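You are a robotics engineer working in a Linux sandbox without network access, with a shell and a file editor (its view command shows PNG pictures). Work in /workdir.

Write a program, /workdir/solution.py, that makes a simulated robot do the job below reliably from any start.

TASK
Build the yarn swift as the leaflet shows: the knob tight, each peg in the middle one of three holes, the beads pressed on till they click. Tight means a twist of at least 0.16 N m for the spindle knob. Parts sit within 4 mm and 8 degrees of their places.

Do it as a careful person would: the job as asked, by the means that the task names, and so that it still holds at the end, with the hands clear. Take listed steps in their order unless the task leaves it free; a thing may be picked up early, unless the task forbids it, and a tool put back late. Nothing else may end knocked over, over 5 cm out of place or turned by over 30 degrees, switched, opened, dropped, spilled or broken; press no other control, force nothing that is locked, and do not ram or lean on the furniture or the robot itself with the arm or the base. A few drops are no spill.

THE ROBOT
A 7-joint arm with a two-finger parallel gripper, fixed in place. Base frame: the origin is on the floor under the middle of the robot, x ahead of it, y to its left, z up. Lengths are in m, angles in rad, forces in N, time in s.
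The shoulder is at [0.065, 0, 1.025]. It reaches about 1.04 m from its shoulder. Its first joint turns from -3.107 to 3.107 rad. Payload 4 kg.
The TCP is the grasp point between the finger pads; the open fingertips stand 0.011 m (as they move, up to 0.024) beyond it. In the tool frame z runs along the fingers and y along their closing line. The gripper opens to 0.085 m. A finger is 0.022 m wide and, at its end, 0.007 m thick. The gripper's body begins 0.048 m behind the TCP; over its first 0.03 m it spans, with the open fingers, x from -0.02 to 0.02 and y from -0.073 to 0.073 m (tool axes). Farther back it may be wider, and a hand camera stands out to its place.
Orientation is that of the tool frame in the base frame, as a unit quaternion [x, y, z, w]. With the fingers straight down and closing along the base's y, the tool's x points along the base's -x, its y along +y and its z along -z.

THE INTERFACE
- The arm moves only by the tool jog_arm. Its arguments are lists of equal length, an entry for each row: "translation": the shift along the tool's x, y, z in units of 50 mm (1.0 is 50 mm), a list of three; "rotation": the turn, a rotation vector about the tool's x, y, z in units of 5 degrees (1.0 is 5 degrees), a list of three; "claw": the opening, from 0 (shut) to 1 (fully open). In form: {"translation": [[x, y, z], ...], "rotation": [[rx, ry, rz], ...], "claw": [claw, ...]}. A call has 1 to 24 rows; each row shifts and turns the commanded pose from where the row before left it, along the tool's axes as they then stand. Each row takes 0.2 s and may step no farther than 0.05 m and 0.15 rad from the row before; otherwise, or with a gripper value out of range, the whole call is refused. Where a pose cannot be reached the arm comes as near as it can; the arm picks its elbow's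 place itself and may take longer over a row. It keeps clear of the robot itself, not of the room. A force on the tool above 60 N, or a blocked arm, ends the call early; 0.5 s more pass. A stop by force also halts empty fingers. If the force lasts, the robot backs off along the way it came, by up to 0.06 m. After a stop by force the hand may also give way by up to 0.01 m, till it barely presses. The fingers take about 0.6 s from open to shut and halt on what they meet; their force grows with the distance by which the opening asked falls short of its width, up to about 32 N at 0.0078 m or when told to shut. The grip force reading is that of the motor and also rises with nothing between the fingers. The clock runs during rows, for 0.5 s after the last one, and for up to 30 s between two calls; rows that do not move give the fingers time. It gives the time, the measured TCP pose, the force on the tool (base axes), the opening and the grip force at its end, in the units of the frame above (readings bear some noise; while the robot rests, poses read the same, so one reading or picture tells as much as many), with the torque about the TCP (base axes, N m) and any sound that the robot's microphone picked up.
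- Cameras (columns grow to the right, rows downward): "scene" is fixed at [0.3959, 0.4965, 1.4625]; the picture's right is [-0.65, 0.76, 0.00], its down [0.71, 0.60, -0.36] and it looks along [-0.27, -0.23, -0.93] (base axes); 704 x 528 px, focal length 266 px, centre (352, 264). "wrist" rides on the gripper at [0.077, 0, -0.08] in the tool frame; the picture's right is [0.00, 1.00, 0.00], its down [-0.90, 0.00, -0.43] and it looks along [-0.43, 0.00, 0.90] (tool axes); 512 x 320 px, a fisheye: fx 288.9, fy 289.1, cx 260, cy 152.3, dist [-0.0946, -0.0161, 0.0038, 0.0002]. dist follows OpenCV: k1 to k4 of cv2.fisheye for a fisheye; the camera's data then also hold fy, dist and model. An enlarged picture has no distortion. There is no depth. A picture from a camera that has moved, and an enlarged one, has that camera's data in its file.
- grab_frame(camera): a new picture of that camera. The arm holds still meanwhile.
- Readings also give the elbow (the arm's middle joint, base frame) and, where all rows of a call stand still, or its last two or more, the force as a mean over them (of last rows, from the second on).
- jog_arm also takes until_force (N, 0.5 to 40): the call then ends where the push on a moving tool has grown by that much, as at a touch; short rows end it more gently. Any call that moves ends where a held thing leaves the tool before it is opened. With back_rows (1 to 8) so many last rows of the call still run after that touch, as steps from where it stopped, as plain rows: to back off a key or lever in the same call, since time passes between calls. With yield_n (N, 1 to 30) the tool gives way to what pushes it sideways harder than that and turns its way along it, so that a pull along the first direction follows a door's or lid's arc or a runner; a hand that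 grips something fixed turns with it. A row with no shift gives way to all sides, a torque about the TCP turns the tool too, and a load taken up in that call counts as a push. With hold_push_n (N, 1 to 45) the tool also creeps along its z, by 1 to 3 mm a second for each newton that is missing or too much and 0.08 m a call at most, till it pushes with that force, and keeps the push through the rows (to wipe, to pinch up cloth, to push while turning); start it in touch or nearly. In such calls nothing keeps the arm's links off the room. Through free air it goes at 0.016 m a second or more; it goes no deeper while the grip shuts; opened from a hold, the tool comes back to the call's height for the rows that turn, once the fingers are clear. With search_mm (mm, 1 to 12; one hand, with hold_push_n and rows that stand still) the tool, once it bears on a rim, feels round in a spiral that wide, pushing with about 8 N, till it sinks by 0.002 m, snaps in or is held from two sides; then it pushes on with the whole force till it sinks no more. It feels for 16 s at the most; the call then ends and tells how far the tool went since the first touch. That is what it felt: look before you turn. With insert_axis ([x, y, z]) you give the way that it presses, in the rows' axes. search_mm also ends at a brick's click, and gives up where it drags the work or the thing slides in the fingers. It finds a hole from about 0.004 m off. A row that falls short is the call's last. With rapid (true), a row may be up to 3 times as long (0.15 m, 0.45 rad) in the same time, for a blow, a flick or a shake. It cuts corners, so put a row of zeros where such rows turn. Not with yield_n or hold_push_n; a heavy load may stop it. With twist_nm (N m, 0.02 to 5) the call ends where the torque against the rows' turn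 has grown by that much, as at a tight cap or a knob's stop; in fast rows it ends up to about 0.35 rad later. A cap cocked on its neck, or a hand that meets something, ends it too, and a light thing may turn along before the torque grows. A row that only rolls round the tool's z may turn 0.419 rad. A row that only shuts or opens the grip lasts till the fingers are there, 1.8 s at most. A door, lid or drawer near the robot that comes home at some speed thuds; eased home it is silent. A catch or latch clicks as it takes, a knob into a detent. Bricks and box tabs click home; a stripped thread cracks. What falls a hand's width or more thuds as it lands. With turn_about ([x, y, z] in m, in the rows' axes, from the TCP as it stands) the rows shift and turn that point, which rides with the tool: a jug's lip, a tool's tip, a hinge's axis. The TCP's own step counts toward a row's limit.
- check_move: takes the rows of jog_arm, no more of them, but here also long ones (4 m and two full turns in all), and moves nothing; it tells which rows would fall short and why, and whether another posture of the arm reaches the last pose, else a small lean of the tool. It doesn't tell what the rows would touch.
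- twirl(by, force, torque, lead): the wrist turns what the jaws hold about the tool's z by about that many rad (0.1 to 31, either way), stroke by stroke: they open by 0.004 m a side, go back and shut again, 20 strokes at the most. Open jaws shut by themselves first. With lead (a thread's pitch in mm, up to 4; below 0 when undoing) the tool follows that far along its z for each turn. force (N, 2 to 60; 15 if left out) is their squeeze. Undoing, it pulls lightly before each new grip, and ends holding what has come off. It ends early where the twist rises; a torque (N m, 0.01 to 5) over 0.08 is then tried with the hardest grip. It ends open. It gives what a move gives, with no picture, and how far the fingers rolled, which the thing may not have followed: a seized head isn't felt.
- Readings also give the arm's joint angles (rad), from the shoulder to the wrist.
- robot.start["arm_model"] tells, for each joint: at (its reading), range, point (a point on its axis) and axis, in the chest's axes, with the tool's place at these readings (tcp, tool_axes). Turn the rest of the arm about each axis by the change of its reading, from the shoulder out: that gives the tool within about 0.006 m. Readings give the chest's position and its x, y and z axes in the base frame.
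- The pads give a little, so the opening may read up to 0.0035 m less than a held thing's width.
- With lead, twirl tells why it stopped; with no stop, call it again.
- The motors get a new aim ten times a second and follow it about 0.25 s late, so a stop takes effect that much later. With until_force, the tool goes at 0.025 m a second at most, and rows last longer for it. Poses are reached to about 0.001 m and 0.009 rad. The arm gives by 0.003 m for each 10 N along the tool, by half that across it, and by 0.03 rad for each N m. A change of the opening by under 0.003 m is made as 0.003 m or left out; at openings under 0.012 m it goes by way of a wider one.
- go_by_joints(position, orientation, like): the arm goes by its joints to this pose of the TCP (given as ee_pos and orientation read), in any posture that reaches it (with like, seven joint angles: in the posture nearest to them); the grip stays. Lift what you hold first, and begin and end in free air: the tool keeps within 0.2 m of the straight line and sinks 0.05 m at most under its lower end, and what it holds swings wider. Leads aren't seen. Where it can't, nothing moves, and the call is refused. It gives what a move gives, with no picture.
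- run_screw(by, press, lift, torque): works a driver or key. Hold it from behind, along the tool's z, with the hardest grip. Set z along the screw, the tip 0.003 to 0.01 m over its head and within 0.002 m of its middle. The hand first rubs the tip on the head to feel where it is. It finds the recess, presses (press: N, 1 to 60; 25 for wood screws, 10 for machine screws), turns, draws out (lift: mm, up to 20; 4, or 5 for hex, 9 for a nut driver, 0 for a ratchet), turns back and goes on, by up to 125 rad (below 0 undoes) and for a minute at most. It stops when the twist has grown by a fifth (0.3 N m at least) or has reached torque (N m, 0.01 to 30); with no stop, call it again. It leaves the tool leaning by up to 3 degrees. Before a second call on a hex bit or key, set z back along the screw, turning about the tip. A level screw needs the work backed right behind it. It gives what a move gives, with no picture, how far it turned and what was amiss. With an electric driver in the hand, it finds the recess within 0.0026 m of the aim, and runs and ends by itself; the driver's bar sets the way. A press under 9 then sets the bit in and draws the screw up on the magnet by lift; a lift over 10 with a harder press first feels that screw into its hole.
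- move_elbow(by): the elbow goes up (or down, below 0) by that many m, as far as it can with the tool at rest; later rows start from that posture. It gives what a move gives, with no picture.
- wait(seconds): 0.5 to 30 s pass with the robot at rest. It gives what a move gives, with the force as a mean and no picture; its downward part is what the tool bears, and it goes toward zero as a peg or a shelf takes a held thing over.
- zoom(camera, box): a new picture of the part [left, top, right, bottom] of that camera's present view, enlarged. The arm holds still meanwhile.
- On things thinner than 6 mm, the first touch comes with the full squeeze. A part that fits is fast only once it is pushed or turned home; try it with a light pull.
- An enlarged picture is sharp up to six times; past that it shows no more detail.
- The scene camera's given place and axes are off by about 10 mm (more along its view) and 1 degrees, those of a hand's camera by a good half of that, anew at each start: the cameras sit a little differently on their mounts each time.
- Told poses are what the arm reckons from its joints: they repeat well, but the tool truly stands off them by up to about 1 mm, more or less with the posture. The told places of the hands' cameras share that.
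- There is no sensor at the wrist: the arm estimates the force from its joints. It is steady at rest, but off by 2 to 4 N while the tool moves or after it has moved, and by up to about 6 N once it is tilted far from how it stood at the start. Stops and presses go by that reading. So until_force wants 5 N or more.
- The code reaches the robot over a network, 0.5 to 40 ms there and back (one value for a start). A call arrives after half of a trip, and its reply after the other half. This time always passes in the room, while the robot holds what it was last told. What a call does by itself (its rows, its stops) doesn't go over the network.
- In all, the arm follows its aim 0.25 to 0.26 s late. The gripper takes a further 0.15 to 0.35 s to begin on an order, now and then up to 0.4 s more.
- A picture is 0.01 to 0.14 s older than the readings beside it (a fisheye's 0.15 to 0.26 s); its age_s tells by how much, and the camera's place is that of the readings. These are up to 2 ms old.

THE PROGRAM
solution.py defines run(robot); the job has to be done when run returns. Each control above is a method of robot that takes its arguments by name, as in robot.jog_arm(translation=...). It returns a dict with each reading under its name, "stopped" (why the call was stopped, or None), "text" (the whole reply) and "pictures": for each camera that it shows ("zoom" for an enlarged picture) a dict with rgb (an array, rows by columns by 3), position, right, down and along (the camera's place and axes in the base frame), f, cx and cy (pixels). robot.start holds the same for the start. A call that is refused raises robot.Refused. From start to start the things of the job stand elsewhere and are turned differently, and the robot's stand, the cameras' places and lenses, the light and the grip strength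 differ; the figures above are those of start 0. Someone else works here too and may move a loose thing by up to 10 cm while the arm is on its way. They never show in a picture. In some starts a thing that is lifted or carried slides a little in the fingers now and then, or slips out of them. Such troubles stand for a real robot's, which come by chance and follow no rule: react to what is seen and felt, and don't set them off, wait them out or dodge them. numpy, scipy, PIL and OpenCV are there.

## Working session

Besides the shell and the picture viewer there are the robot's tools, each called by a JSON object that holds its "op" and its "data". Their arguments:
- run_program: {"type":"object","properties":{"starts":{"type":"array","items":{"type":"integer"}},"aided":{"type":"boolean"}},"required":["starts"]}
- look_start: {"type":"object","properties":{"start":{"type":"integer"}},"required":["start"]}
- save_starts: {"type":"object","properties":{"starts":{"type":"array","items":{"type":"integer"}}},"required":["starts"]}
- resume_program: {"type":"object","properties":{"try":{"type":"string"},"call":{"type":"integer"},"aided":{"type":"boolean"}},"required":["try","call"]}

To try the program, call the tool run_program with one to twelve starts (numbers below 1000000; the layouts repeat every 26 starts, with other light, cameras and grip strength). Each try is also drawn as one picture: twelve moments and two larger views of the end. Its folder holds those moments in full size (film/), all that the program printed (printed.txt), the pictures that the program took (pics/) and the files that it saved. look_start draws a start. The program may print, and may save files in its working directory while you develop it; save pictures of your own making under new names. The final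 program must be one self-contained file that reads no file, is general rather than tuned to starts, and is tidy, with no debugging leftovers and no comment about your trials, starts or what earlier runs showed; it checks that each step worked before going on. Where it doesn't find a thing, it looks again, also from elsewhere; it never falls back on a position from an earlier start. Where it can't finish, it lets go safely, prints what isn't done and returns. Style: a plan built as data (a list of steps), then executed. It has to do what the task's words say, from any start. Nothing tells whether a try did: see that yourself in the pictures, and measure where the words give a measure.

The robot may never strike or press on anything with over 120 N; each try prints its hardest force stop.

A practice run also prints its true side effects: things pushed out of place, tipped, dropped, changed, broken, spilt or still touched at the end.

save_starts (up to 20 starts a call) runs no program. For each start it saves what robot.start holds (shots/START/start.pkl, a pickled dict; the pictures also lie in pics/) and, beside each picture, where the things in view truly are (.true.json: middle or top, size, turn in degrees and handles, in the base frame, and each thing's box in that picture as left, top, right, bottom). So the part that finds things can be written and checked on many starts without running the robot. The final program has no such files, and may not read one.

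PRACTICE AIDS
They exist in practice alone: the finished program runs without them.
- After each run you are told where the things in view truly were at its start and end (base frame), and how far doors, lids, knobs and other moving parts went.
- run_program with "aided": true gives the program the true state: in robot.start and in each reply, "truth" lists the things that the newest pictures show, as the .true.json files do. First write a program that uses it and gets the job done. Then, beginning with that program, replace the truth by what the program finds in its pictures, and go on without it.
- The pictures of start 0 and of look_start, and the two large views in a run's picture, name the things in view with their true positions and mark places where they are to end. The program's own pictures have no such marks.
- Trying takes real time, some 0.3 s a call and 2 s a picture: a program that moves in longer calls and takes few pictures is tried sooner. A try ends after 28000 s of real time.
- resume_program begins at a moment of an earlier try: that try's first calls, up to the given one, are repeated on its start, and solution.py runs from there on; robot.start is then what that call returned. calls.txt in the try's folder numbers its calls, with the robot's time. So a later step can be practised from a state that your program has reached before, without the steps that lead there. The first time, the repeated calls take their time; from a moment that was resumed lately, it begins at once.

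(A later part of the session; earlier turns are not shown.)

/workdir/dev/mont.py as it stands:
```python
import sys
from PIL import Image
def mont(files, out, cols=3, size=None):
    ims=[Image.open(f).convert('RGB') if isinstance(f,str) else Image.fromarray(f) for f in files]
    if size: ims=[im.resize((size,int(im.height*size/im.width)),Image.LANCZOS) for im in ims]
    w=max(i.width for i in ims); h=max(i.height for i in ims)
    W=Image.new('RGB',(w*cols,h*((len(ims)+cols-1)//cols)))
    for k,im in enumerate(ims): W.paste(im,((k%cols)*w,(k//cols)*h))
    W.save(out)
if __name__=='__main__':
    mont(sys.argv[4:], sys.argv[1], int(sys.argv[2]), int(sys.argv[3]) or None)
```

{"op": "run_program", "data": {"starts": [53,54,56,57,58,59,60,61], "aided": true}}

```text
start 53: the program ran to its end; ended at 1108 s after 753 calls; force stops 0; side effects: none; picture: runs/052_start53/film.png
truly, at the start (base frame, m): swift base middle [0.504, 0.515, 0.794], turned -47.0 degrees; ball bearing middle [0.67, 0.431, 0.745], turned -62.0 degrees; thrust washer middle [0.796, 0.108, 0.744], turned -116.0 degrees; brass collar middle [0.71, 0.258, 0.746], turned -153.0 degrees; pale arm middle [0.411, 0.383, 0.751], turned -50.0 degrees; dark arm middle [0.308, 0.359, 0.751], turned -41.0 degrees; yarn peg middle [0.547, 0.106, 0.795], turned 157.0 degrees; yarn rest disc middle [0.055, 0.641, 0.745], turned -79.0 degrees; yarn peg middle [0.566, 0.152, 0.795], turned 157.0 degrees; yarn rest disc middle [0.372, 0.676, 0.745], turned -34.0 degrees; yarn peg middle [0.593, 0.087, 0.795], turned 157.0 degrees; yarn rest disc middle [0.265, 0.845, 0.745], turned -80.0 degrees; yarn peg middle [0.612, 0.133, 0.795], turned 157.0 degrees; yarn rest disc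 middle [0.43, 0.627, 0.745], turned -44.0 degrees; spindle knob middle [0.619, 0.352, 0.749], turned 80.0 degrees; peg bead middle [0.356, 0.564, 0.75], turned -90.0 degrees
truly, at the end (base frame, m): swift base middle [0.502, 0.49, 0.794], turned -45.0 degrees; brass collar middle [0.502, 0.49, 0.83], turned -130.0 degrees; pale arm middle [0.502, 0.49, 0.813], turned -172.0 degrees; dark arm middle [0.502, 0.49, 0.813], turned -82.0 degrees; yarn peg middle [0.64, 0.508, 0.857], turned 165.0 degrees; yarn rest disc middle [0.055, 0.641, 0.745], turned -79.0 degrees; yarn peg middle [0.583, 0.158, 0.769], turned 154.0 degrees; yarn rest disc middle [0.372, 0.676, 0.745], turned -34.0 degrees; yarn peg middle [0.484, 0.629, 0.857], turned -150.0 degrees; yarn rest disc middle [0.265, 0.845, 0.745], turned -80.0 degrees; yarn peg middle [0.363, 0.471, 0.857], turned -121.0 degrees; yarn rest disc middle [0.218, 0.647, 0.745], turned -29.0 degrees; spindle knob middle [0.502, 0.49, 0.846], turned 108.0 degrees; peg bead middle [0.356, 0.564, 0.75], turned -90.0 degrees; peg bead middle [0.239, 0.572, 0.75], turned -4.0 degrees; peg bead middle [0.306, 0.594, 0.75], turned -146.0 degrees
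DEV drop peg 2 in its middle hole from [557.42 119.12 177.11] tilt 12
DEV   landed [0.584, 0.159, 0.769] tilt 90 yaw 154.0
peg 2 in its middle hole: dev slip
peg 4 in its middle hole: the fingers missed the yarn peg
peg 4 in its middle hole: the fingers couldn't get at the yarn peg
peg 4 in its middle hole: the yarn peg isn't where it was
peg 4 in its middle hole: the yarn peg is nowhere to be seen

start 54: the program ran to its end; ended at 970 s after 640 calls; force stops 0; side effects: none; picture: runs/052_start54/film.png
truly, at the start (base frame, m): swift base middle [0.56, 0.428, 0.794], turned -52.0 degrees; ball bearing middle [0.79, 0.265, 0.745], turned -112.0 degrees; thrust washer middle [0.549, 0.128, 0.744], turned 176.0 degrees; brass collar middle [0.742, 0.03, 0.746], turned 85.0 degrees; pale arm middle [0.409, 0.397, 0.751], turned -47.0 degrees; dark arm middle [0.329, 0.379, 0.751], turned -50.0 degrees; yarn peg middle [0.663, 0.15, 0.795], turned 133.0 degrees; yarn rest disc middle [0.293, 0.777, 0.745], turned -23.0 degrees; yarn peg middle [0.699, 0.184, 0.795], turned 133.0 degrees; yarn rest disc middle [0.168, 0.729, 0.745], turned 98.0 degrees; yarn peg middle [0.697, 0.113, 0.795], turned 133.0 degrees; yarn rest disc middle [0.249, 0.586, 0.745], turned -120.0 degrees; yarn peg middle [0.734, 0.148, 0.795], turned 133.0 degrees; yarn rest disc middle [0.42, 0.635, 0.745], turned -18.0 degrees; spindle knob middle [0.611, 0.216, 0.749], turned 113.0 degrees; peg bead middle [0.462, 0.544, 0.75], turned 32.0 degrees
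truly, at the end (base frame, m): swift base middle [0.56, 0.428, 0.794], turned -52.0 degrees; brass collar middle [0.56, 0.428, 0.83], turned 144.0 degrees; pale arm middle [0.559, 0.428, 0.813], turned 176.0 degrees; dark arm middle [0.56, 0.428, 0.813], turned -94.0 degrees; yarn peg middle [0.699, 0.417, 0.857], turned 113.0 degrees; yarn rest disc middle [0.293, 0.777, 0.745], turned -23.0 degrees; yarn peg middle [0.419, 0.439, 0.857], turned -156.0 degrees; yarn rest disc middle [0.168, 0.729, 0.745], turned 98.0 degrees; yarn peg middle [0.57, 0.568, 0.857], turned -156.0 degrees; yarn rest disc middle [0.249, 0.586, 0.745], turned -120.0 degrees; yarn peg middle [0.685, 0.136, 0.769], turned 115.0 degrees; yarn rest disc middle [0.42, 0.635, 0.745], turned -18.0 degrees; spindle knob middle [0.56, 0.428, 0.846], turned 24.0 degrees; peg bead middle [0.462, 0.544, 0.75], turned 32.0 degrees; peg bead middle [0.374, 0.574, 0.75], turned 23.0 degrees; peg bead middle [0.146, 0.561, 0.75], turned -33.0 degrees
brass collar on the arms: the brass collar has been moved
DEV drop knob, screwed tight from [609.22 223.42 124.9 ] tilt 1
DEV   landed [0.603, 0.218, 0.749] tilt 0 yaw 116.0
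knob, screwed tight: dev slip
DEV drop peg 4 in its middle hole from [749.29 165.31 120.95] tilt 15
DEV   landed [0.685, 0.136, 0.769] tilt 90 yaw 115.0
peg 4 in its middle hole: dev slip
peg 4 in its middle hole: the yarn peg is nowhere to be seen

start 56: the program ran to its end; ended at 1728 s after 1194 calls; force stops 0; side effects: none; picture: runs/052_start56/film.png
truly, at the start (base frame, m): swift base middle [0.517, 0.55, 0.794], turned 38.0 degrees; ball bearing middle [0.675, 0.048, 0.745], turned 83.0 degrees; thrust washer middle [0.645, 0.423, 0.744], turned -6.0 degrees; brass collar middle [0.578, 0.363, 0.746], turned 10.0 degrees; pale arm middle [0.424, 0.414, 0.751], turned -46.0 degrees; dark arm middle [0.361, 0.365, 0.751], turned -51.0 degrees; yarn peg middle [0.573, 0.146, 0.795], turned 152.0 degrees; yarn rest disc middle [0.197, 0.557, 0.745], turned -109.0 degrees; yarn peg middle [0.596, 0.19, 0.795], turned 152.0 degrees; yarn rest disc middle [0.069, 0.8, 0.745], turned -29.0 degrees; yarn peg middle [0.616, 0.122, 0.795], turned 152.0 degrees; yarn rest disc middle [0.322, 0.639, 0.745], turned -107.0 degrees; yarn peg middle [0.64, 0.166, 0.795], turned 152.0 degrees; yarn rest disc middle [0.415, 0.688, 0.745], turned 166.0 degrees; spindle knob middle [0.717, 0.32, 0.749], turned 150.0 degrees; peg bead middle [0.377, 0.605, 0.75], turned -36.0 degrees
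truly, at the end (base frame, m): swift base middle [0.492, 0.541, 0.794], turned 34.0 degrees; thrust washer middle [0.492, 0.541, 0.797], turned 15.0 degrees; brass collar middle [0.492, 0.541, 0.83], turned -75.0 degrees; pale arm middle [0.492, 0.541, 0.813], turned 6.0 degrees; dark arm middle [0.492, 0.542, 0.813], turned -84.0 degrees; yarn peg middle [0.631, 0.557, 0.857], turned 156.0 degrees; yarn rest disc middle [0.631, 0.557, 0.829], turned -161.0 degrees; yarn peg middle [0.476, 0.68, 0.857], turned -129.0 degrees; yarn rest disc middle [0.354, 0.527, 0.829], turned -22.0 degrees; yarn peg middle [0.508, 0.403, 0.857], turned 124.0 degrees; yarn rest disc middle [0.476, 0.681, 0.829], turned -70.0 degrees; yarn peg middle [0.353, 0.526, 0.857], turned -158.0 degrees; yarn rest disc middle [0.508, 0.403, 0.829], turned 142.0 degrees; spindle knob middle [0.492, 0.541, 0.846], turned 179.0 degrees; peg bead middle [0.508, 0.403, 0.909], turned 0.0 degrees; peg bead middle [0.476, 0.68, 0.909], turned -37.0 degrees
DEV drop peg 3 in its middle hole from [594.8  145.17 175.97] tilt 22
DEV   landed [0.467, 0.162, 0.747] tilt 90 yaw -153.0
peg 3 in its middle hole: dev slip
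peg 4 in its middle hole: the yarn peg isn't where it was
DEV drop bead 3 on its peg from [ 82.78 657.33 130.39] tilt 28
bead 3 on its peg: dev slip
bead 3 on its peg: the peg bead has been moved
The yarn swift is built.

start 57: the program ran to its end; ended at 1772 s after 1179 calls; force stops 0; side effects: none; picture: runs/052_start57/film.png
truly, at the start (base frame, m): swift base middle [0.51, 0.534, 0.794], turned -38.0 degrees; ball bearing middle [0.674, -0.004, 0.745], turned -46.0 degrees; thrust washer middle [0.646, 0.362, 0.744], turned -140.0 degrees; brass collar middle [0.4, 0.376, 0.746], turned -79.0 degrees; pale arm middle [0.38, 0.291, 0.751], turned -46.0 degrees; dark arm middle [0.267, 0.281, 0.751], turned -47.0 degrees; yarn peg middle [0.626, 0.109, 0.795], turned 165.0 degrees; yarn rest disc middle [0.057, 0.69, 0.745], turned 163.0 degrees; yarn peg middle [0.639, 0.157, 0.795], turned 165.0 degrees; yarn rest disc middle [0.032, 0.577, 0.745], turned 176.0 degrees; yarn peg middle [0.675, 0.096, 0.795], turned 165.0 degrees; yarn rest disc middle [0.195, 0.742, 0.745], turned -173.0 degrees; yarn peg middle [0.688, 0.144, 0.795], turned 165.0 degrees; yarn rest disc middle [0.353, 0.506, 0.745], turned -141.0 degrees; spindle knob middle [0.591, 0.399, 0.749], turned 32.0 degrees; peg bead middle [0.471, 0.41, 0.75], turned 5.0 degrees
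truly, at the end (base frame, m): swift base middle [0.485, 0.523, 0.794], turned -42.0 degrees; thrust washer middle [0.485, 0.523, 0.797], turned -114.0 degrees; brass collar middle [0.485, 0.524, 0.83], turned -67.0 degrees; pale arm middle [0.486, 0.524, 0.813], turned 176.0 degrees; dark arm middle [0.485, 0.524, 0.813], turned -94.0 degrees; yarn peg middle [0.625, 0.514, 0.857], turned -140.0 degrees; yarn rest disc middle [0.476, 0.385, 0.829], turned 159.0 degrees; yarn peg middle [0.494, 0.663, 0.857], turned -109.0 degrees; yarn rest disc middle [0.625, 0.513, 0.829], turned 171.0 degrees; yarn peg middle [0.477, 0.384, 0.857], turned -165.0 degrees; yarn rest disc middle [0.494, 0.663, 0.829], turned -163.0 degrees; yarn peg middle [0.346, 0.534, 0.857], turned -94.0 degrees; yarn rest disc middle [0.347, 0.534, 0.829], turned -83.0 degrees; spindle knob middle [0.485, 0.523, 0.846], turned 39.0 degrees; peg bead middle [0.346, 0.534, 0.909], turned 31.0 degrees; peg bead middle [0.625, 0.514, 0.909], turned 101.0 degrees
DEV   landed [0.387, 0.291, 0.751] tilt 0 yaw -46.0
pale arm, notch up: dev slip
DEV drop peg 3 in its middle hole from [687.69  33.4  126.85] tilt 35
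DEV   landed [0.747, 0.082, 0.747] tilt 90 yaw 121.0
peg 3 in its middle hole: dev slip
DEV drop bead 1 on its peg from [ 79.22 517.29  57.18] tilt 16
bead 1 on its peg: dev slip
The yarn swift is built.

start 58: the program ran to its end; ended at 283 s after 285 calls; force stops 0; side effects: none; picture: runs/052_start58/film.png
truly, at the start (base frame, m): swift base middle [0.522, 0.51, 0.794], turned -135.0 degrees; ball bearing middle [0.734, 0.31, 0.745], turned 92.0 degrees; thrust washer middle [0.781, 0.155, 0.744], turned -133.0 degrees; brass collar middle [0.448, 0.383, 0.746], turned -68.0 degrees; pale arm middle [0.337, 0.395, 0.751], turned -47.0 degrees; dark arm middle [0.22, 0.389, 0.751], turned 136.0 degrees; yarn peg middle [0.55, 0.125, 0.795], turned 126.0 degrees; yarn rest disc middle [0.137, 0.57, 0.745], turned -86.0 degrees; yarn peg middle [0.591, 0.155, 0.795], turned 126.0 degrees; yarn rest disc middle [0.059, 0.755, 0.745], turned -108.0 degrees; yarn peg middle [0.58, 0.085, 0.795], turned 126.0 degrees; yarn rest disc middle [0.335, 0.608, 0.745], turned -57.0 degrees; yarn peg middle [0.62, 0.114, 0.795], turned 126.0 degrees; yarn rest disc middle [0.101, 0.674, 0.745], turned 174.0 degrees; spindle knob middle [0.528, 0.349, 0.749], turned 57.0 degrees; peg bead middle [0.368, 0.463, 0.75], turned -174.0 degrees
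truly, at the end (base frame, m): swift base middle [0.522, 0.51, 0.794], turned -135.0 degrees; ball bearing middle [0.734, 0.31, 0.745], turned 92.0 degrees; thrust washer middle [0.781, 0.155, 0.744], turned -133.0 degrees; brass collar middle [0.448, 0.383, 0.746], turned -68.0 degrees; pale arm middle [0.337, 0.395, 0.751], turned -47.0 degrees; dark arm middle [0.22, 0.389, 0.751], turned 136.0 degrees; yarn peg middle [0.55, 0.125, 0.795], turned 126.0 degrees; yarn rest disc middle [0.137, 0.57, 0.745], turned -86.0 degrees; yarn peg middle [0.591, 0.155, 0.795], turned 126.0 degrees; yarn rest disc middle [0.059, 0.755, 0.745], turned -108.0 degrees; yarn peg middle [0.58, 0.085, 0.795], turned 126.0 degrees; yarn rest disc middle [0.335, 0.608, 0.745], turned -57.0 degrees; yarn peg middle [0.62, 0.114, 0.795], turned 126.0 degrees; yarn rest disc middle [0.101, 0.674, 0.745], turned 174.0 degrees; spindle knob middle [0.528, 0.349, 0.749], turned 57.0 degrees; peg bead middle [0.368, 0.463, 0.75], turned -174.0 degrees
find the parts: not found: yarn peg

start 59: the program ran to its end; ended at 1054 s after 685 calls; force stops 0; side effects: none; picture: runs/052_start59/film.png
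truly, at the start (base frame, m): swift base middle [0.426, 0.441, 0.794], turned 138.0 degrees; ball bearing middle [0.58, 0.309, 0.745], turned 54.0 degrees; thrust washer middle [0.753, 0.094, 0.744], turned 95.0 degrees; brass collar middle [0.495, 0.346, 0.746], turned -138.0 degrees; pale arm middle [0.249, 0.435, 0.751], turned -49.0 degrees; dark arm middle [0.26, 0.308, 0.751], turned -46.0 degrees; yarn peg middle [0.463, 0.098, 0.795], turned 148.0 degrees; yarn rest disc middle [0.212, 0.66, 0.745], turned 92.0 degrees; yarn peg middle [0.49, 0.141, 0.795], turned 148.0 degrees; yarn rest disc middle [0.315, 0.612, 0.745], turned 127.0 degrees; yarn peg middle [0.506, 0.072, 0.795], turned 148.0 degrees; yarn rest disc middle [0.015, 0.579, 0.745], turned -168.0 degrees; yarn peg middle [0.532, 0.114, 0.795], turned 148.0 degrees; yarn rest disc middle [0.064, 0.636, 0.745], turned 136.0 degrees; spindle knob middle [0.655, 0.255, 0.749], turned 33.0 degrees; peg bead middle [0.349, 0.534, 0.75], turned 115.0 degrees
truly, at the end (base frame, m): swift base middle [0.444, 0.455, 0.794], turned 142.0 degrees; brass collar middle [0.444, 0.455, 0.83], turned 154.0 degrees; pale arm middle [0.444, 0.455, 0.813], turned 171.0 degrees; dark arm middle [0.444, 0.455, 0.813], turned -98.0 degrees; yarn peg middle [0.583, 0.432, 0.857], turned -129.0 degrees; yarn rest disc middle [0.212, 0.66, 0.745], turned 92.0 degrees; yarn peg middle [0.306, 0.478, 0.857], turned -146.0 degrees; yarn rest disc middle [0.315, 0.612, 0.745], turned 127.0 degrees; yarn peg middle [0.464, 0.593, 0.857], turned -130.0 degrees; yarn rest disc middle [0.015, 0.579, 0.745], turned -168.0 degrees; yarn peg middle [0.532, 0.096, 0.769], turned -159.0 degrees; yarn rest disc middle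 [0.064, 0.636, 0.745], turned 136.0 degrees; spindle knob middle [0.444, 0.455, 0.846], turned 33.0 degrees; peg bead middle [0.234, 0.584, 0.75], turned 99.0 degrees; peg bead middle [0.321, 0.759, 0.75], turned 62.0 degrees; peg bead middle [0.119, 0.694, 0.75], turned 65.0 degrees
pale arm, notch up: the part slipped out of the fingers
DEV drop knob, screwed tight from [653.98 247.21 111.6 ] tilt 1
DEV   landed [0.668, 0.221, 0.749] tilt 0 yaw 16.0
knob, screwed tight: dev slip
DEV drop peg 4 in its middle hole from [514.07 148.86 138.28] tilt 23
DEV   landed [0.532, 0.096, 0.769] tilt 90 yaw -159.0
peg 4 in its middle hole: dev slip
peg 4 in its middle hole: the yarn peg is nowhere to be seen

start 60: the program ran to its end; ended at 1791 s after 1193 calls; force stops 0; side effects: none; picture: runs/052_start60/film.png
truly, at the start (base frame, m): swift base middle [0.386, 0.553, 0.794], turned -124.0 degrees; ball bearing middle [0.408, 0.291, 0.745], turned -7.0 degrees; thrust washer middle [0.639, -0.057, 0.744], turned 167.0 degrees; brass collar middle [0.447, 0.117, 0.746], turned -123.0 degrees; pale arm middle [0.609, 0.283, 0.751], turned -34.0 degrees; dark arm middle [0.209, 0.263, 0.751], turned -48.0 degrees; yarn peg middle [0.485, 0.049, 0.795], turned 129.0 degrees; yarn rest disc middle [0.199, 0.478, 0.745], turned -121.0 degrees; yarn peg middle [0.524, 0.08, 0.795], turned 129.0 degrees; yarn rest disc middle [0.109, 0.524, 0.745], turned -99.0 degrees; yarn peg middle [0.517, 0.01, 0.795], turned 129.0 degrees; yarn rest disc middle [0.141, 0.61, 0.745], turned 38.0 degrees; yarn peg middle [0.556, 0.041, 0.795], turned 129.0 degrees; yarn rest disc middle [0.028, 0.592, 0.745], turned 135.0 degrees; spindle knob middle [0.337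, 0.257, 0.749], turned 76.0 degrees; peg bead middle [0.288, 0.405, 0.75], turned 69.0 degrees
truly, at the end (base frame, m): swift base middle [0.377, 0.543, 0.794], turned -124.0 degrees; brass collar middle [0.377, 0.543, 0.83], turned -46.0 degrees; pale arm middle [0.377, 0.543, 0.813], turned 0.0 degrees; dark arm middle [0.377, 0.543, 0.813], turned -90.0 degrees; yarn peg middle [0.517, 0.544, 0.857], turned -139.0 degrees; yarn rest disc middle [0.379, 0.404, 0.829], turned -132.0 degrees; yarn peg middle [0.375, 0.682, 0.857], turned -111.0 degrees; yarn rest disc middle [0.375, 0.682, 0.829], turned -53.0 degrees; yarn peg middle [0.378, 0.403, 0.857], turned -117.0 degrees; yarn rest disc middle [0.237, 0.542, 0.829], turned 112.0 degrees; yarn peg middle [0.237, 0.542, 0.857], turned -138.0 degrees; yarn rest disc middle [0.516, 0.543, 0.829], turned 135.0 degrees; spindle knob middle [0.377, 0.543, 0.846], turned 114.0 degrees; peg bead middle [0.517, 0.544, 0.909], turned 99.0 degrees; peg bead middle [0.237, 0.542, 0.909], turned -6.0 degrees; peg bead middle [0.375, 0.682, 0.909], turned -28.0 degrees
peg 4 in its middle hole: the yarn peg doesn't go on
DEV drop disc 1 over its peg from [204.94 480.25 125.01] tilt 1
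disc 1 over its peg: dev slip
DEV drop bead 3 on its peg from [-49.06 652.39  85.66] tilt 22
bead 3 on its peg: dev slip
bead 4 on its peg: the fingers couldn't get at the peg bead
bead 4 on its peg: the peg bead has been moved
The yarn swift is built.

start 61: the program ran to its end; ended at 1594 s after 1050 calls; force stops 0; side effects: none; picture: runs/052_start61/film.png
truly, at the start (base frame, m): swift base middle [0.355, 0.51, 0.794], turned 24.0 degrees; ball bearing middle [0.643, 0.162, 0.745], turned -27.0 degrees; thrust washer middle [0.567, 0.031, 0.744], turned -84.0 degrees; brass collar middle [0.619, 0.443, 0.746], turned -14.0 degrees; pale arm middle [0.269, 0.385, 0.751], turned -44.0 degrees; dark arm middle [0.23, 0.309, 0.751], turned -45.0 degrees; yarn peg middle [0.435, 0.198, 0.795], turned 138.0 degrees; yarn rest disc middle [0.14, 0.788, 0.745], turned 150.0 degrees; yarn peg middle [0.468, 0.235, 0.795], turned 138.0 degrees; yarn rest disc middle [0.209, 0.693, 0.745], turned -36.0 degrees; yarn peg middle [0.472, 0.165, 0.795], turned 138.0 degrees; yarn rest disc middle [-0.041, 0.761, 0.745], turned -156.0 degrees; yarn peg middle [0.505, 0.202, 0.795], turned 138.0 degrees; yarn rest disc middle [0.088, 0.551, 0.745], turned -38.0 degrees; spindle knob middle [0.603, 0.231, 0.749], turned -143.0 degrees; peg bead middle [0.398, 0.327, 0.75], turned 76.0 degrees
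truly, at the end (base frame, m): swift base middle [0.355, 0.511, 0.794], turned 23.0 degrees; brass collar middle [0.355, 0.511, 0.83], turned 16.0 degrees; pale arm middle [0.355, 0.511, 0.813], turned -165.0 degrees; dark arm middle [0.355, 0.511, 0.813], turned -75.0 degrees; yarn peg middle [0.49, 0.546, 0.857], turned 137.0 degrees; yarn rest disc middle [0.22, 0.477, 0.829], turned 165.0 degrees; yarn peg middle [0.22, 0.476, 0.857], turned -133.0 degrees; yarn rest disc middle [0.32, 0.647, 0.829], turned -6.0 degrees; yarn peg middle [0.32, 0.647, 0.857], turned -128.0 degrees; yarn rest disc middle [0.39, 0.377, 0.829], turned 120.0 degrees; yarn peg middle [0.39, 0.376, 0.857], turned 176.0 degrees; yarn rest disc middle [0.49, 0.546, 0.829], turned -121.0 degrees; spindle knob middle [0.355, 0.511, 0.846], turned -101.0 degrees; peg bead middle [0.22, 0.476, 0.909], turned 174.0 degrees; peg bead middle [0.39, 0.376, 0.909], turned 154.0 degrees; peg bead middle [0.49, 0.546, 0.909], turned 125.0 degrees
peg 4 in its middle hole: dev slip
DEV drop disc 1 over its peg from [ 88.4  554.93 124.31] tilt 1
disc 1 over its peg: dev slip
DEV drop bead 1 on its peg from [493.66 316.93  83.85] tilt 31
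DEV   landed [0.364, 0.268, 0.751] tilt 86 yaw 104.0
bead 1 on its peg: dev slip
bead 2 on its peg: the peg bead isn't where it was
The yarn swift is built.
```

```bash
cd /workdir; sed -n '/^== find the parts/,$p' runs/052_start58/log.txt | grep -v "^   t" | cut -c1-150 | grep -n "yarn peg\|rack\|find the" | head -60
```

```text
1:== find the parts  t=117
46:   v44 peg rack q0.10 n68 at [621.94  94.91   2.67] d [13.13 -7.44  2.67] rot [ 0.    0.   -0.93]
47:   v44 peg rack q0.13 n62 at [595.48 110.67   1.74] d [-13.33   8.32   1.74] rot [ 0.    0.   -1.54]
48:   v44 peg rack q0.15 n59 at [600.7  116.32  -4.56] d [-8.1  13.97 -4.56] rot [ 0.    0.   -0.45]
49:   v44 peg rack q0.51 n61 at [591.28 112.51   1.28] d [-17.52  10.16   1.28] rot [0.   0.   6.66]
50:   v44 peg rack q0.36 n61 at [594.9  107.55   1.2 ] d [-13.91   5.2    1.2 ] rot [ 0.   0.  -4.6]
51:   v44 peg rack q0.15 n67 at [592.48 103.61   2.39] d [-16.33   1.26   2.39] rot [ 0.    0.   -5.19]
52:   v44 peg rack q0.09 n75 at [594.12  96.71  -0.12] d [-14.68  -5.64  -0.12] rot [0.   0.   1.52]
53:   v44 peg rack q0.16 n69 at [592.72 101.64  -7.77] d [-16.09  -0.71  -7.77] rot [ 0.    0.   -3.44]
62:   v47 yarn peg q0.45 n104 at [619.79 115.86 -12.34] d [ -6.12   8.42 -17.04] rot [0. 0. 0.]
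63:   v47 yarn peg q0.45 n104 at [579.12  85.75 -12.01] d [ -6.42   7.82 -16.71] rot [0. 0. 0.]
64:   v47 yarn peg q0.00 n0 at [596.39 147.8    4.7 ] d [0. 0. 0.] rot [0. 0. 0.]
65:   v47 yarn peg q0.79 n53 at [548.99 126.83  -8.84] d [ -7.04   8.54 -13.54] rot [0. 0. 0.]
67:   v49 yarn peg q0.00 n0 at [625.9  107.43   4.7 ] d [0. 0. 0.] rot [0. 0. 0.]
68:   v49 yarn peg q0.00 n0 at [585.54  77.92   4.7 ] d [0. 0. 0.] rot [0. 0. 0.]
69:   v49 yarn peg q0.00 n0 at [596.39 147.8    4.7 ] d [0. 0. 0.] rot [0. 0. 0.]
70:   v50 yarn peg q0.12 n120 at [542.06 161.77   6.51] d [-15.12  -0.83  -0.49] rot [-0.    0.    1.03]
71:   v50 yarn peg q0.16 n103 at [625.72 223.36   7.3 ] d [-13.98   2.52   0.3 ] rot [ 0.   -0.    1.01]
72:   v50 yarn peg q0.35 n71 at [526.84 125.02   7.74] d [ 9.86 -9.2   0.74] rot [-0.    0.    0.91]
73:   v50 yarn peg q0.36 n86 at [597.81 203.66   9.4 ] d [-1.68 11.2   2.4 ] rot [ 0. -0.  1.]
79:   v54 yarn peg q0.43 n104 at [620.41 115.13 -13.93] d [ -5.5    7.69 -18.63] rot [0. 0. 0.]
80:   v54 yarn peg q0.47 n104 at [579.48  85.88 -11.4 ] d [ -6.06   7.96 -16.1 ] rot [0. 0. 0.]
81:   v54 yarn peg q0.39 n89 at [592.16 150.     2.14] d [-4.24  2.21 -2.56] rot [0. 0. 0.]
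82:   v55 yarn peg q0.18 n104 at [622.67 103.63 -17.78] d [ -3.24  -3.8  -22.48] rot [0. 0. 0.]
83:   v55 yarn peg q0.15 n104 at [584.2   73.19 -14.09] d [ -1.34  -4.74 -18.79] rot [0. 0. 0.]
84:   v55 yarn peg q0.19 n104 at [598.13 151.74  23.44] d [ 1.74  3.95 18.74] rot [0. 0. 0.]
85:   v56 yarn peg q0.48 n60 at [517.54 127.4   -2.08] d [ 5.13 -3.08 -9.08] rot [ 0.  -0.   0.1]
86:   v56 yarn peg q0.25 n108 at [595.61 198.14   6.16] d [ 1.52  8.26 -0.84] rot [ 0.   -0.   -0.41]
87:   v56 yarn peg q0.47 n60 at [518.12 126.44   7.06] d [ 0.99 -7.47  0.06] rot [ 0.  -0.   0.1]
88:   v56 yarn peg q0.43 n58 at [612.91 195.66   7.05] d [14.09  2.33  0.05] rot [-0.    0.    0.11]
89:   v57 yarn peg q0.39 n98 at [621.37 111.11   4.12] d [-4.53  3.67 -0.58] rot [0. 0. 0.]
90:   v57 yarn peg q0.00 n0 at [585.54  77.92   4.7 ] d [0. 0. 0.] rot [0. 0. 0.]
91:   v57 yarn peg q0.24 n82 at [594.47 141.46 -10.26] d [ -1.93  -6.33 -14.96] rot [0. 0. 0.]
92:   v58 yarn peg q0.67 n24 at [522.32 121.03   6.91] d [  4.92 -12.08  -0.09] rot [ 0.   -0.    0.08]
93:   v58 yarn peg q0.44 n103 at [595.49 204.34  15.12] d [-3.6  11.82  8.12] rot [-0.    0.    0.41]
94:   v58 yarn peg q0.67 n24 at [522.55 121.16   6.91] d [  4.93 -12.1   -0.09] rot [ 0.   -0.    0.11]
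95:   v58 yarn peg q0.43 n103 at [595.55 204.31  15.19] d [-3.75 11.64  8.19] rot [-0.    0.    0.35]
96:   v59 yarn peg q0.31 n98 at [624.13 107.37   1.82] d [-1.77 -0.06 -2.88] rot [0. 0. 0.]
97:   v59 yarn peg q0.00 n25 at [584.76  80.27   4.7 ] d [-0.78  2.35  0.  ] rot [0. 0. 0.]
98:   v59 yarn peg q0.39 n98 at [627.53  78.29 -64.67] d [ 31.14 -69.5  -69.37] rot [0. 0. 0.]
99:   v60 yarn peg q0.00 n0 at [625.9  107.43   4.7 ] d [0. 0. 0.] rot [0. 0. 0.]
100:   v60 yarn peg q0.00 n0 at [585.54  77.92   4.7 ] d [0. 0. 0.] rot [0. 0. 0.]
101:   v60 yarn peg q0.00 n0 at [596.39 147.8    4.7 ] d [0. 0. 0.] rot [0. 0. 0.]
102:   v61 yarn peg q0.00 n0 at [625.9  107.43   4.7 ] d [0. 0. 0.] rot [0. 0. 0.]
103:   v61 yarn peg q0.00 n0 at [585.54  77.92   4.7 ] d [0. 0. 0.] rot [0. 0. 0.]
104:   v61 yarn peg q0.00 n0 at [596.39 147.8    4.7 ] d [0. 0. 0.] rot [0. 0. 0.]
105:   v62 yarn peg q0.00 n0 at [625.9  107.43   4.7 ] d [0. 0. 0.] rot [0. 0. 0.]
106:   v62 yarn peg q0.00 n0 at [585.54  77.92   4.7 ] d [0. 0. 0.] rot [0. 0. 0.]
107:   v62 yarn peg q0.00 n0 at [596.39 147.8    4.7 ] d [0. 0. 0.] rot [0. 0. 0.]
108:   v63 yarn peg q0.13 n98 at [632.14 113.09 -11.18] d [  6.24   5.66 -15.88] rot [0. 0. 0.]
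109:   v63 yarn peg q0.09 n104 at [585.29  74.98   4.76] d [-0.25 -2.94  0.06] rot [0. 0. 0.]
110:   v63 yarn peg q0.15 n98 at [596.93 143.94   5.32] d [ 0.54 -3.86  0.62] rot [0. 0. 0.]
121:   v66 yarn peg q0.47 n98 at [622.7  112.67   7.55] d [-3.21  5.23  2.85] rot [0. 0. 0.]
122:   v66 yarn peg q0.39 n96 at [582.55  81.95   2.83] d [-2.99  4.03 -1.87] rot [0. 0. 0.]
123:   v66 yarn peg q0.43 n98 at [593.07 153.45   9.13] d [-3.33  5.65  4.43] rot [0. 0. 0.]
124:   v67 yarn peg q0.69 n26 at [525.38 122.1    6.82] d [  9.67 -10.6   -0.18] rot [0.  0.  0.1]
125:   v67 yarn peg q0.73 n22 at [603.93 179.52   6.93] d [  6.54 -12.59  -0.07] rot [-0.  -0.   0.1]
126:   v67 yarn peg q0.68 n28 at [525.32 122.     6.71] d [  9.4  -10.85  -0.29] rot [0.   0.   0.11]
127:   v67 yarn peg q0.73 n22 at [604.14 179.66   6.93] d [  6.54 -12.59  -0.07] rot [-0.  -0.   0.1]
128:   v68 yarn peg q0.00 n0 at [625.9  107.43   4.7 ] d [0. 0. 0.] rot [0. 0. 0.]
```

```bash
cd /workdir; sed -n '/^== find the parts/,$p' runs/052_start58/log.txt | cut -c1-150 | grep -B8 -A3 "v44 peg rack q0.10" | head -30; grep -n "peg rack" runs/052_start58/log.txt | cut -c1-130 | head -30; cat dev/t27.py; ls runs/052_start58/pics | head -100 | tr '\n' ' '
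```

```text
   v42 base q0.35 n221 at [519.56 509.11   3.7 ] d [16.86  1.21  3.7 ] rot [0. 0. 0.]
   t155.4 [463.9   8.2 276.9] F [-1.7 -1.4  2.5] w85.2 el [  83 -139 1421] q [-1.3  0.4 -1.7  2.   0.7  0.8 -0.6]  
   t156.5 [463.8   8.5 277. ] F [-1.6 -1.7  2.4] w85.2 el [  82 -138 1422] q [-1.3  0.4 -1.7  2.   0.7  0.8 -0.6]  
   t157.6 [463.8   8.5 277. ] F [-1.6 -1.7  2.3] w85.2 el [  83 -139 1422] q [-1.3  0.4 -1.7  2.   0.7  0.8 -0.6]  
   v43 base q0.14 n232 at [597.66 143.6    1.53] d [-3.05  9.76  1.53] rot [0. 0. 0.]
   t160.4 [671.8  13.2 270.9] F [-1.8 -1.2  1.4] w85.2 el [ 228 -129 1388] q [-0.6  0.5 -0.9  1.8  1.1  0.5 -0.9]  
   t161.4 [671.4  13.2 271.1] F [-1.7 -1.4  1.1] w85.2 el [ 228 -128 1389] q [-0.6  0.5 -0.9  1.8  1.1  0.5 -0.9]  
   t162.5 [671.4  13.2 271. ] F [-1.7 -1.4  1.1] w85.2 el [ 228 -128 1389] q [-0.6  0.5 -0.9  1.8  1.1  0.5 -0.9]  
   v44 peg rack q0.10 n68 at [621.94  94.91   2.67] d [13.13 -7.44  2.67] rot [ 0.    0.   -0.93]
   v44 peg rack q0.13 n62 at [595.48 110.67   1.74] d [-13.33   8.32   1.74] rot [ 0.    0.   -1.54]
   v44 peg rack q0.15 n59 at [600.7  116.32  -4.56] d [-8.1  13.97 -4.56] rot [ 0.    0.   -0.45]
   v44 peg rack q0.51 n61 at [591.28 112.51   1.28] d [-17.52  10.16   1.28] rot [0.   0.   6.66]
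70:   v12 peg rack q0.94 n80 at [581.69 116.81   1.14] d [-11.69  -8.46   1.14] rot [0.   0.   0.26]
71:   v12 peg rack q0.17 n80 at [579.55 122.58  -4.51] d [-13.83  -2.69  -4.51] rot [ 0.    0.   -1.46]
72:   v12 peg rack q0.20 n80 at [591.79 111.44  -0.98] d [ -1.59 -13.83  -0.98] rot [ 0.    0.   -0.66]
73:   v12 peg rack q0.12 n80 at [592.96 122.36   0.4 ] d [-0.42 -2.91  0.4 ] rot [0.   0.   1.01]
74:   v12 peg rack q0.11 n80 at [590.46 122.92   1.6 ] d [-2.92 -2.35  1.6 ] rot [0.   0.   0.37]
75:   v12 peg rack q0.15 n80 at [590.79 126.45  -3.14] d [-2.59  1.18 -3.14] rot [0.  0.  1.5]
76:   v12 peg rack q0.15 n80 at [590.39 127.39   1.24] d [-2.99  2.12  1.24] rot [ 0.   0.  -1.8]
77:   v12 peg rack q0.16 n80 at [581.72 114.53   6.15] d [-11.66 -10.74   6.15] rot [0.   0.   4.36]
246:   v44 peg rack q0.10 n68 at [621.94  94.91   2.67] d [13.13 -7.44  2.67] rot [ 0.    0.   -0.93]
247:   v44 peg rack q0.13 n62 at [595.48 110.67   1.74] d [-13.33   8.32   1.74] rot [ 0.    0.   -1.54]
248:   v44 peg rack q0.15 n59 at [600.7  116.32  -4.56] d [-8.1  13.97 -4.56] rot [ 0.    0.   -0.45]
249:   v44 peg rack q0.51 n61 at [591.28 112.51   1.28] d [-17.52  10.16   1.28] rot [0.   0.   6.66]
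250:   v44 peg rack q0.36 n61 at [594.9  107.55   1.2 ] d [-13.91   5.2    1.2 ] rot [ 0.   0.  -4.6]
251:   v44 peg rack q0.15 n67 at [592.48 103.61   2.39] d [-16.33   1.26   2.39] rot [ 0.    0.   -5.19]
252:   v44 peg rack q0.09 n75 at [594.12  96.71  -0.12] d [-14.68  -5.64  -0.12] rot [0.   0.   1.52]
253:   v44 peg rack q0.16 n69 at [592.72 101.64  -7.77] d [-16.09  -0.71  -7.77] rot [ 0.    0.   -3.44]
import sys; sys.path.insert(0,'/workdir/dev')
from t23 import *
run=sys.argv[1]; fs=sorted(glob.glob(f'/workdir/runs/{run}/state_*.pkl')); d,T=state(fs[-1])
pics=sorted(glob.glob(f'/workdir/runs/{run}/pics/*_wrist.png'), key=lambda f:int(f.split('/')[-1].split('_')[0]))
out=[]
for k in map(int,sys.argv[2:]):
    v=wide(d,pics[k]); c=S.Map(v); out+=[v.rgb,draw(c,[]).copy()]
    print(pics[k].split('/')[-1],[(b.pose.p[:2].round(3).tolist(), round(b.length,3), round(b.breadth,3), b.colour.round(2).tolist()) for b in c.blobs([])])
mont(out,'/workdir/tmp/m.jpg',4,420)
000_scene.json 000_scene.png 000_wrist.json 000_wrist.png 006_wrist.json 006_wrist.png 008_zoom.json 008_zoom.png 011_zoom.json 011_zoom.png 013_zoom.json 013_zoom.png 015_zoom.json 015_zoom.png 017_zoom.json 017_zoom.png 020_zoom.json 020_zoom.png 022_zoom.json 022_zoom.png 024_zoom.json 024_zoom.png 026_zoom.json 026_zoom.png 028_zoom.json 028_zoom.png 032_wrist.json 032_wrist.png 034_zoom.json 034_zoom.png 038_wrist.json 038_wrist.png 040_zoom.json 040_zoom.png 042_zoom.json 042_zoom.png 046_wrist.json 046_wrist.png 051_wrist.json 051_wrist.png 054_wrist.json 054_wrist.png 056_zoom.json 056_zoom.png 059_zoom.json 059_zoom.png 062_wrist.json 062_wrist.png 066_wrist.json 066_wrist.png 068_zoom.json 068_zoom.png 070_zoom.json 070_zoom.png 072_zoom.json 072_zoom.png 075_zoom.json 075_zoom.png 078_zoom.json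 078_zoom.png 082_zoom.json 082_zoom.png 085_zoom.json 085_zoom.png 091_zoom.json 091_zoom.png 097_zoom.json 097_zoom.png 105_zoom.json 105_zoom.png 109_zoom.json 109_zoom.png 114_zoom.json 114_zoom.png 118_zoom.json 118_zoom.png 121_zoom.json 121_zoom.png 131_wrist.json 131_wrist.png 133_zoom.json 133_zoom.png 135_zoom.json 135_zoom.png 138_zoom.json 138_zoom.png 140_zoom.json 140_zoom.png 142_zoom.json 142_zoom.png 144_zoom.json 144_zoom.png 146_zoom.json 146_zoom.png 148_zoom.json 148_zoom.png 152_wrist.json 152_wrist.png 154_zoom.json 154_zoom.png 
```

```bash
cd /workdir; python3 dev/mont.py tmp/a.jpg 3 480 runs/052_start58/v044.jpg runs/052_start58/v047.jpg runs/052_start58/v054.jpg; cat dev/t29.py | head -60; cat dev/lib.py | head -60
```

```text
import sys,os; sys.path.insert(0,'/workdir/dev')
from t28 import *
from multiprocessing import Pool
def one(a):
    n,run,d=a; T=[t for t in things(n) if t.kind is not S.PEG]; hits=np.zeros(len(T),int); col={}; false=0; bare={}
    for f in pics(run)[9:17]:
        v=wide(d,f); c=S.Map(v)
        for t in T:
            m=S.shrunk(c.cover(t.solids()),.004)&c.seen
            if c.beneath(t.spot) and m.sum()>12: bare.setdefault(t.kind.name,[]).append(c.bare[m].mean())
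        for b in c.blobs([]):
            i=int(np.argmin([S.distance_to(t.solids(),b.pose.p+.005*S.UP) for t in T])); t=T[i]
            if S.distance_to(t.solids(),b.pose.p+.005*S.UP)<.012:
                hits[i]+=bool(S.guesses(t.kind,b)); col.setdefault(t.kind.name,[]).append(b.colour[1]**2/b.colour[2])
            else: false+=any(S.guesses(k,b) for k in S.KINDS)
    sc=json.load(open(run+'/pics/000_scene.json')); sc['rgb']=cv2.imread(run+'/pics/000_scene.png')[...,::-1].copy()
    c=S.Map(S.View(sc,S.told_pose(sc)),reach=1.2)
    r=lambda k,f:'%.2f'%f(col[k]) if k in col else '----'
    return '%2d bear %3.0f false %2d few %s | light min: pale %s base %s wash %s rack %s | dark max: arm %s knob %s | bare max %s'%(n,S.middle_bearing(c.points[c.bare],9)/S.DEG,false,[(t.kind.name[-5:],int(h)) for t,h in zip(T,hits) if h<2],r('pale arm',min),r('base',min),r('thrust washer',min),r('peg rack',min),r('dark arm',max),r('spindle knob',max),{k[-4:]:round(float(max(b)),2) for k,b in bare.items() if max(b)>.25})
if __name__=='__main__':
    with Pool(4) as p: print('\n'.join(p.map(one,sorted(starts()))))
import sys, pickle, numpy as np
sys.path.insert(0, '/workdir/dev')
from mont import mont
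def load(*parts):
    g = {'__name__': 'sol'}
    import types; m = types.ModuleType('sol'); sys.modules['sol'] = m
    exec(compile('\n'.join(open(f'/workdir/dev/{p}.py').read() for p in parts), 'sol', 'exec'), m.__dict__)
    return m
np.set_printoptions(precision=2, suppress=True, linewidth=170)
def survey(S, s):
    d = pickle.load(open(f'/workdir/data/s{s}.pkl', 'rb')); views = []; truth = []
    for v in d['views']:
        balls = np.vstack([S.finger_balls(v['width']), S.BODY_BALLS[:4]]); balls[:, :3] = S.Pose(v['p'], v['R']).out(balls[:, :3])
        views.append(S.View(v['pic'], S.told_pose(v['pic']), balls))
        for t in v['truth']:
            if not any(u['name'] == t['name'] and np.linalg.norm(np.subtract(u['centre'], t['centre'])) < .005 for u in truth): truth.append(t)
    return d, views, truth
def recorded(S, f):
    import cv2
    d = pickle.load(open(f, 'rb')); pic = dict(d['picture'], rgb=cv2.imdecode(d['png'], 1))
    v = S.View(pic, S.Pose(*d['camera']), d['fingers'])
    for c in d['calls']:
        c['pose'] = S.Pose(*c['pose']); c['out'] = S.Pose(*c['out']); c['others'] = [S.Solid(S.Pose(*p), h, r) for p, h, r in c['others']]
    return v, d['calls']
def overlay(S, v, kind, pose, others=(), k=1, im=None):
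    import cv2
    im = cv2.resize(v.rgb, None, fx=k, fy=k, interpolation=cv2.INTER_CUBIC) if im is None else im
    P, _ = v.outline(kind, pose, others)
    for u in (v.pixels(pose.out(P)) if len(P) else []): cv2.circle(im, tuple(np.round((u + .5) * k - .5).astype(int).tolist()), 1, (255, 0, 255), -1)
    return im
```

View /workdir/tmp/a.jpg

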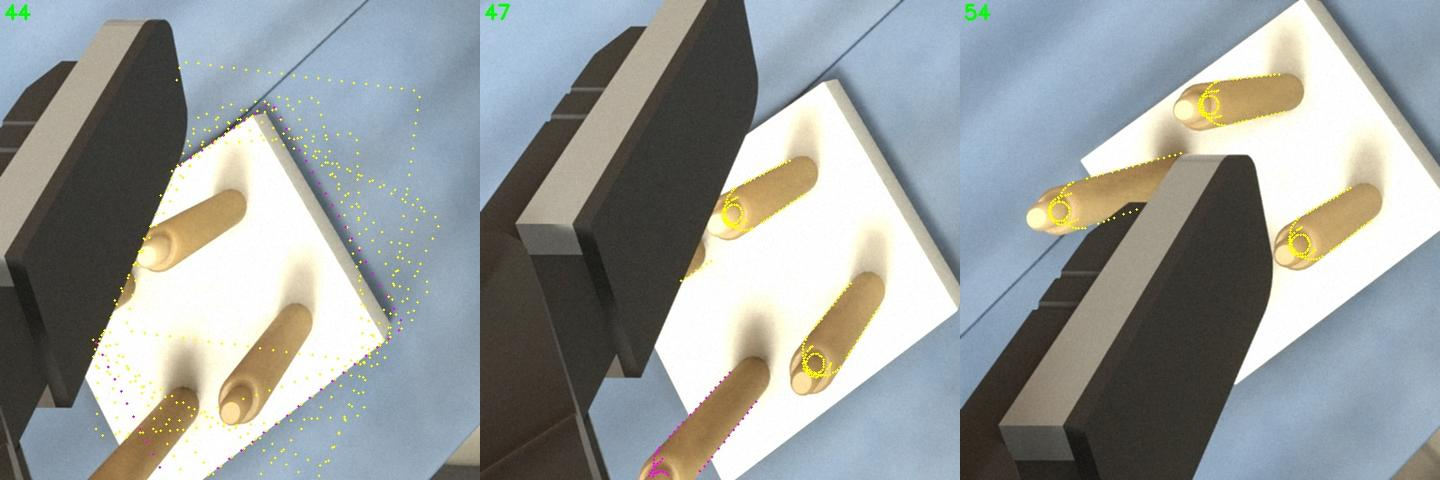

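```bash
cd /workdir; cat dev/t23.py dev/t28.py | head -80; ls runs/052_start58/pics/*_wrist.png | head -20 | tr '\n' ' '
```

```text
import sys; sys.path.insert(0,'/workdir/dev')
from lib import *
import cv2, json, glob, pickle
S = load('p1','p2','p3','p4','p5')
def state(f):
    d=pickle.load(open(f,'rb')); K={k.name:k for k in S.KINDS}
    return d,[S.Thing(K[n],S.Pose(*p),fit) for n,p,fit in d['things']]
def wide(d,f,width=.085):
    pic=json.load(open(f[:-4]+'.json')); pic['rgb']=cv2.imread(f)[...,::-1].copy()
    told=S.told_pose(pic); axes=S.Pose(*d['axes']); R=told.R@axes.R.T; tool=S.Pose(told.p-R@np.array([.077,0,-.08]),R)
    balls=np.vstack([S.finger_balls(width),S.BODY_BALLS[:4]]); balls[:,:3]=tool.out(balls[:,:3])
    return S.View(pic,tool@axes@S.Pose(*d['mount']),balls)
def draw(chart,things):
    im=np.clip(chart.colours*110,0,255).astype(np.uint8); im[~chart.seen]=0
    im[chart.bare]=(im[chart.bare]*.6+np.array([0,0,90])).astype(np.uint8)
    for t in things:
        c=cv2.findContours(chart.cover(t.solids()).astype(np.uint8),0,1)[0]; cv2.drawContours(im,c,-1,(0,255,0),1)
    return im[::-1]
if __name__=='__main__':
    d,T=state('/workdir/runs/047_start4/state_0315.pkl'); ims=[]
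    for n in (315,320):
        v=wide(d,'/workdir/runs/047_start4/pics/%d_wrist.png'%n); chart=S.Map(v)
        for t in T:
            place=S.shrunk(chart.cover(t.solids()),.004); o=place&chart.seen&~S.grown(chart.cover([s for u in T if u is not t for s in u.solids()]),.004)
            if o.sum(): print(n,t.kind.name,place.sum(),o.sum(),'%.2f'%chart.bare[o].mean())
        cv2.imwrite('/workdir/tmp/c%d.jpg'%n,draw(chart,T)[...,::-1])
import sys,os; sys.path.insert(0,'/workdir/dev')
from t23 import *
K={k.name:k for k in S.KINDS}
def things(n):
    for r in (f'049_start{n%26+26}',f'047_start{n%26}',f'045_start{n%26}'):
        f=f'/workdir/runs/{r}/things_find_parts.pkl'
        if os.path.exists(f): return [S.Thing(K[a],S.Pose(p,R)) for a,p,R in pickle.load(open(f,'rb'))]
def starts():
    seen=set()
    for run in sorted(glob.glob('/workdir/runs/0[4-9]*_start*'),reverse=True):
        n=int(run.split('start')[1]); fs=sorted(glob.glob(run+'/state_*.pkl'))
        if n in seen or len(fs)<2 or not things(n) or len(glob.glob(run+'/pics/*_wrist.png'))<17: continue
        seen.add(n); yield n,run,state(fs[-1])[0]
def pics(run): return sorted(glob.glob(f'{run}/pics/*_wrist.png'), key=lambda f:int(f.split('/')[-1].split('_')[0]))
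if __name__=='__main__':
  D={}
  for n,run,d in sorted(starts()):
    T=things(n); acc={}
    for f in pics(run)[9:17]:
        v=wide(d,f); c=S.Map(v); rgb=cv2.blur(S.sample(v.rgb,v.pixels(c.points)).astype(np.float32),(2,2))+4
        near=S.norm(S.flat(c.points-v.camera.p))<.34
        tab=S.shrunk(S.hull(c.bare),.03)&c.seen&~S.grown(c.cover([s for t in T for s in t.solids()]+[S.Solid(S.Pose(*p),h) for p,h in d['leaflet']]),.012)&near
        acc.setdefault('table',[]).append(rgb[tab][::7])
        for t in T:
            if t.kind in (S.KNOB,S.BEARING,S.DISC,S.WASHER,S.DARK_ARM):
                m=S.shrunk(c.cover(t.solids()),.004)&c.seen&near; acc.setdefault(t.kind.name,[]).append(rgb[m])
    D[n]={k:np.vstack(a) for k,a in acc.items()}
    s='%2d'%n
    for k in ('table','spindle knob','ball bearing','thrust washer','yarn rest disc'):
        a=D[n][k]
        if not len(a): continue
        L=np.log(a); bg,gr=L[:,2]-L[:,1],L[:,1]-L[:,0]
        s+=' |%s G%3d bg %.2f %.2f %.2f gr %.2f'%(k[-4:],np.median(a[:,1]),*np.percentile(bg,[1,50,99] if k=='table' else [10,50,90]),np.median(gr)) if k in('table','spindle knob') else ' |%s %.2f %.2f'%(k[-4:],np.median(bg),np.median(gr))
    print(s)
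  pickle.dump(D,open('/workdir/tmp/colours.pkl','wb'))
runs/052_start58/pics/000_wrist.png runs/052_start58/pics/006_wrist.png runs/052_start58/pics/032_wrist.png runs/052_start58/pics/038_wrist.png runs/052_start58/pics/046_wrist.png runs/052_start58/pics/051_wrist.png runs/052_start58/pics/054_wrist.png runs/052_start58/pics/062_wrist.png runs/052_start58/pics/066_wrist.png runs/052_start58/pics/131_wrist.png runs/052_start58/pics/152_wrist.png runs/052_start58/pics/162_wrist.png runs/052_start58/pics/169_wrist.png runs/052_start58/pics/175_wrist.png runs/052_start58/pics/187_wrist.png runs/052_start58/pics/196_wrist.png runs/052_start58/pics/202_wrist.png runs/052_start58/pics/209_wrist.png runs/052_start58/pics/216_wrist.png runs/052_start58/pics/224_wrist.png 
```

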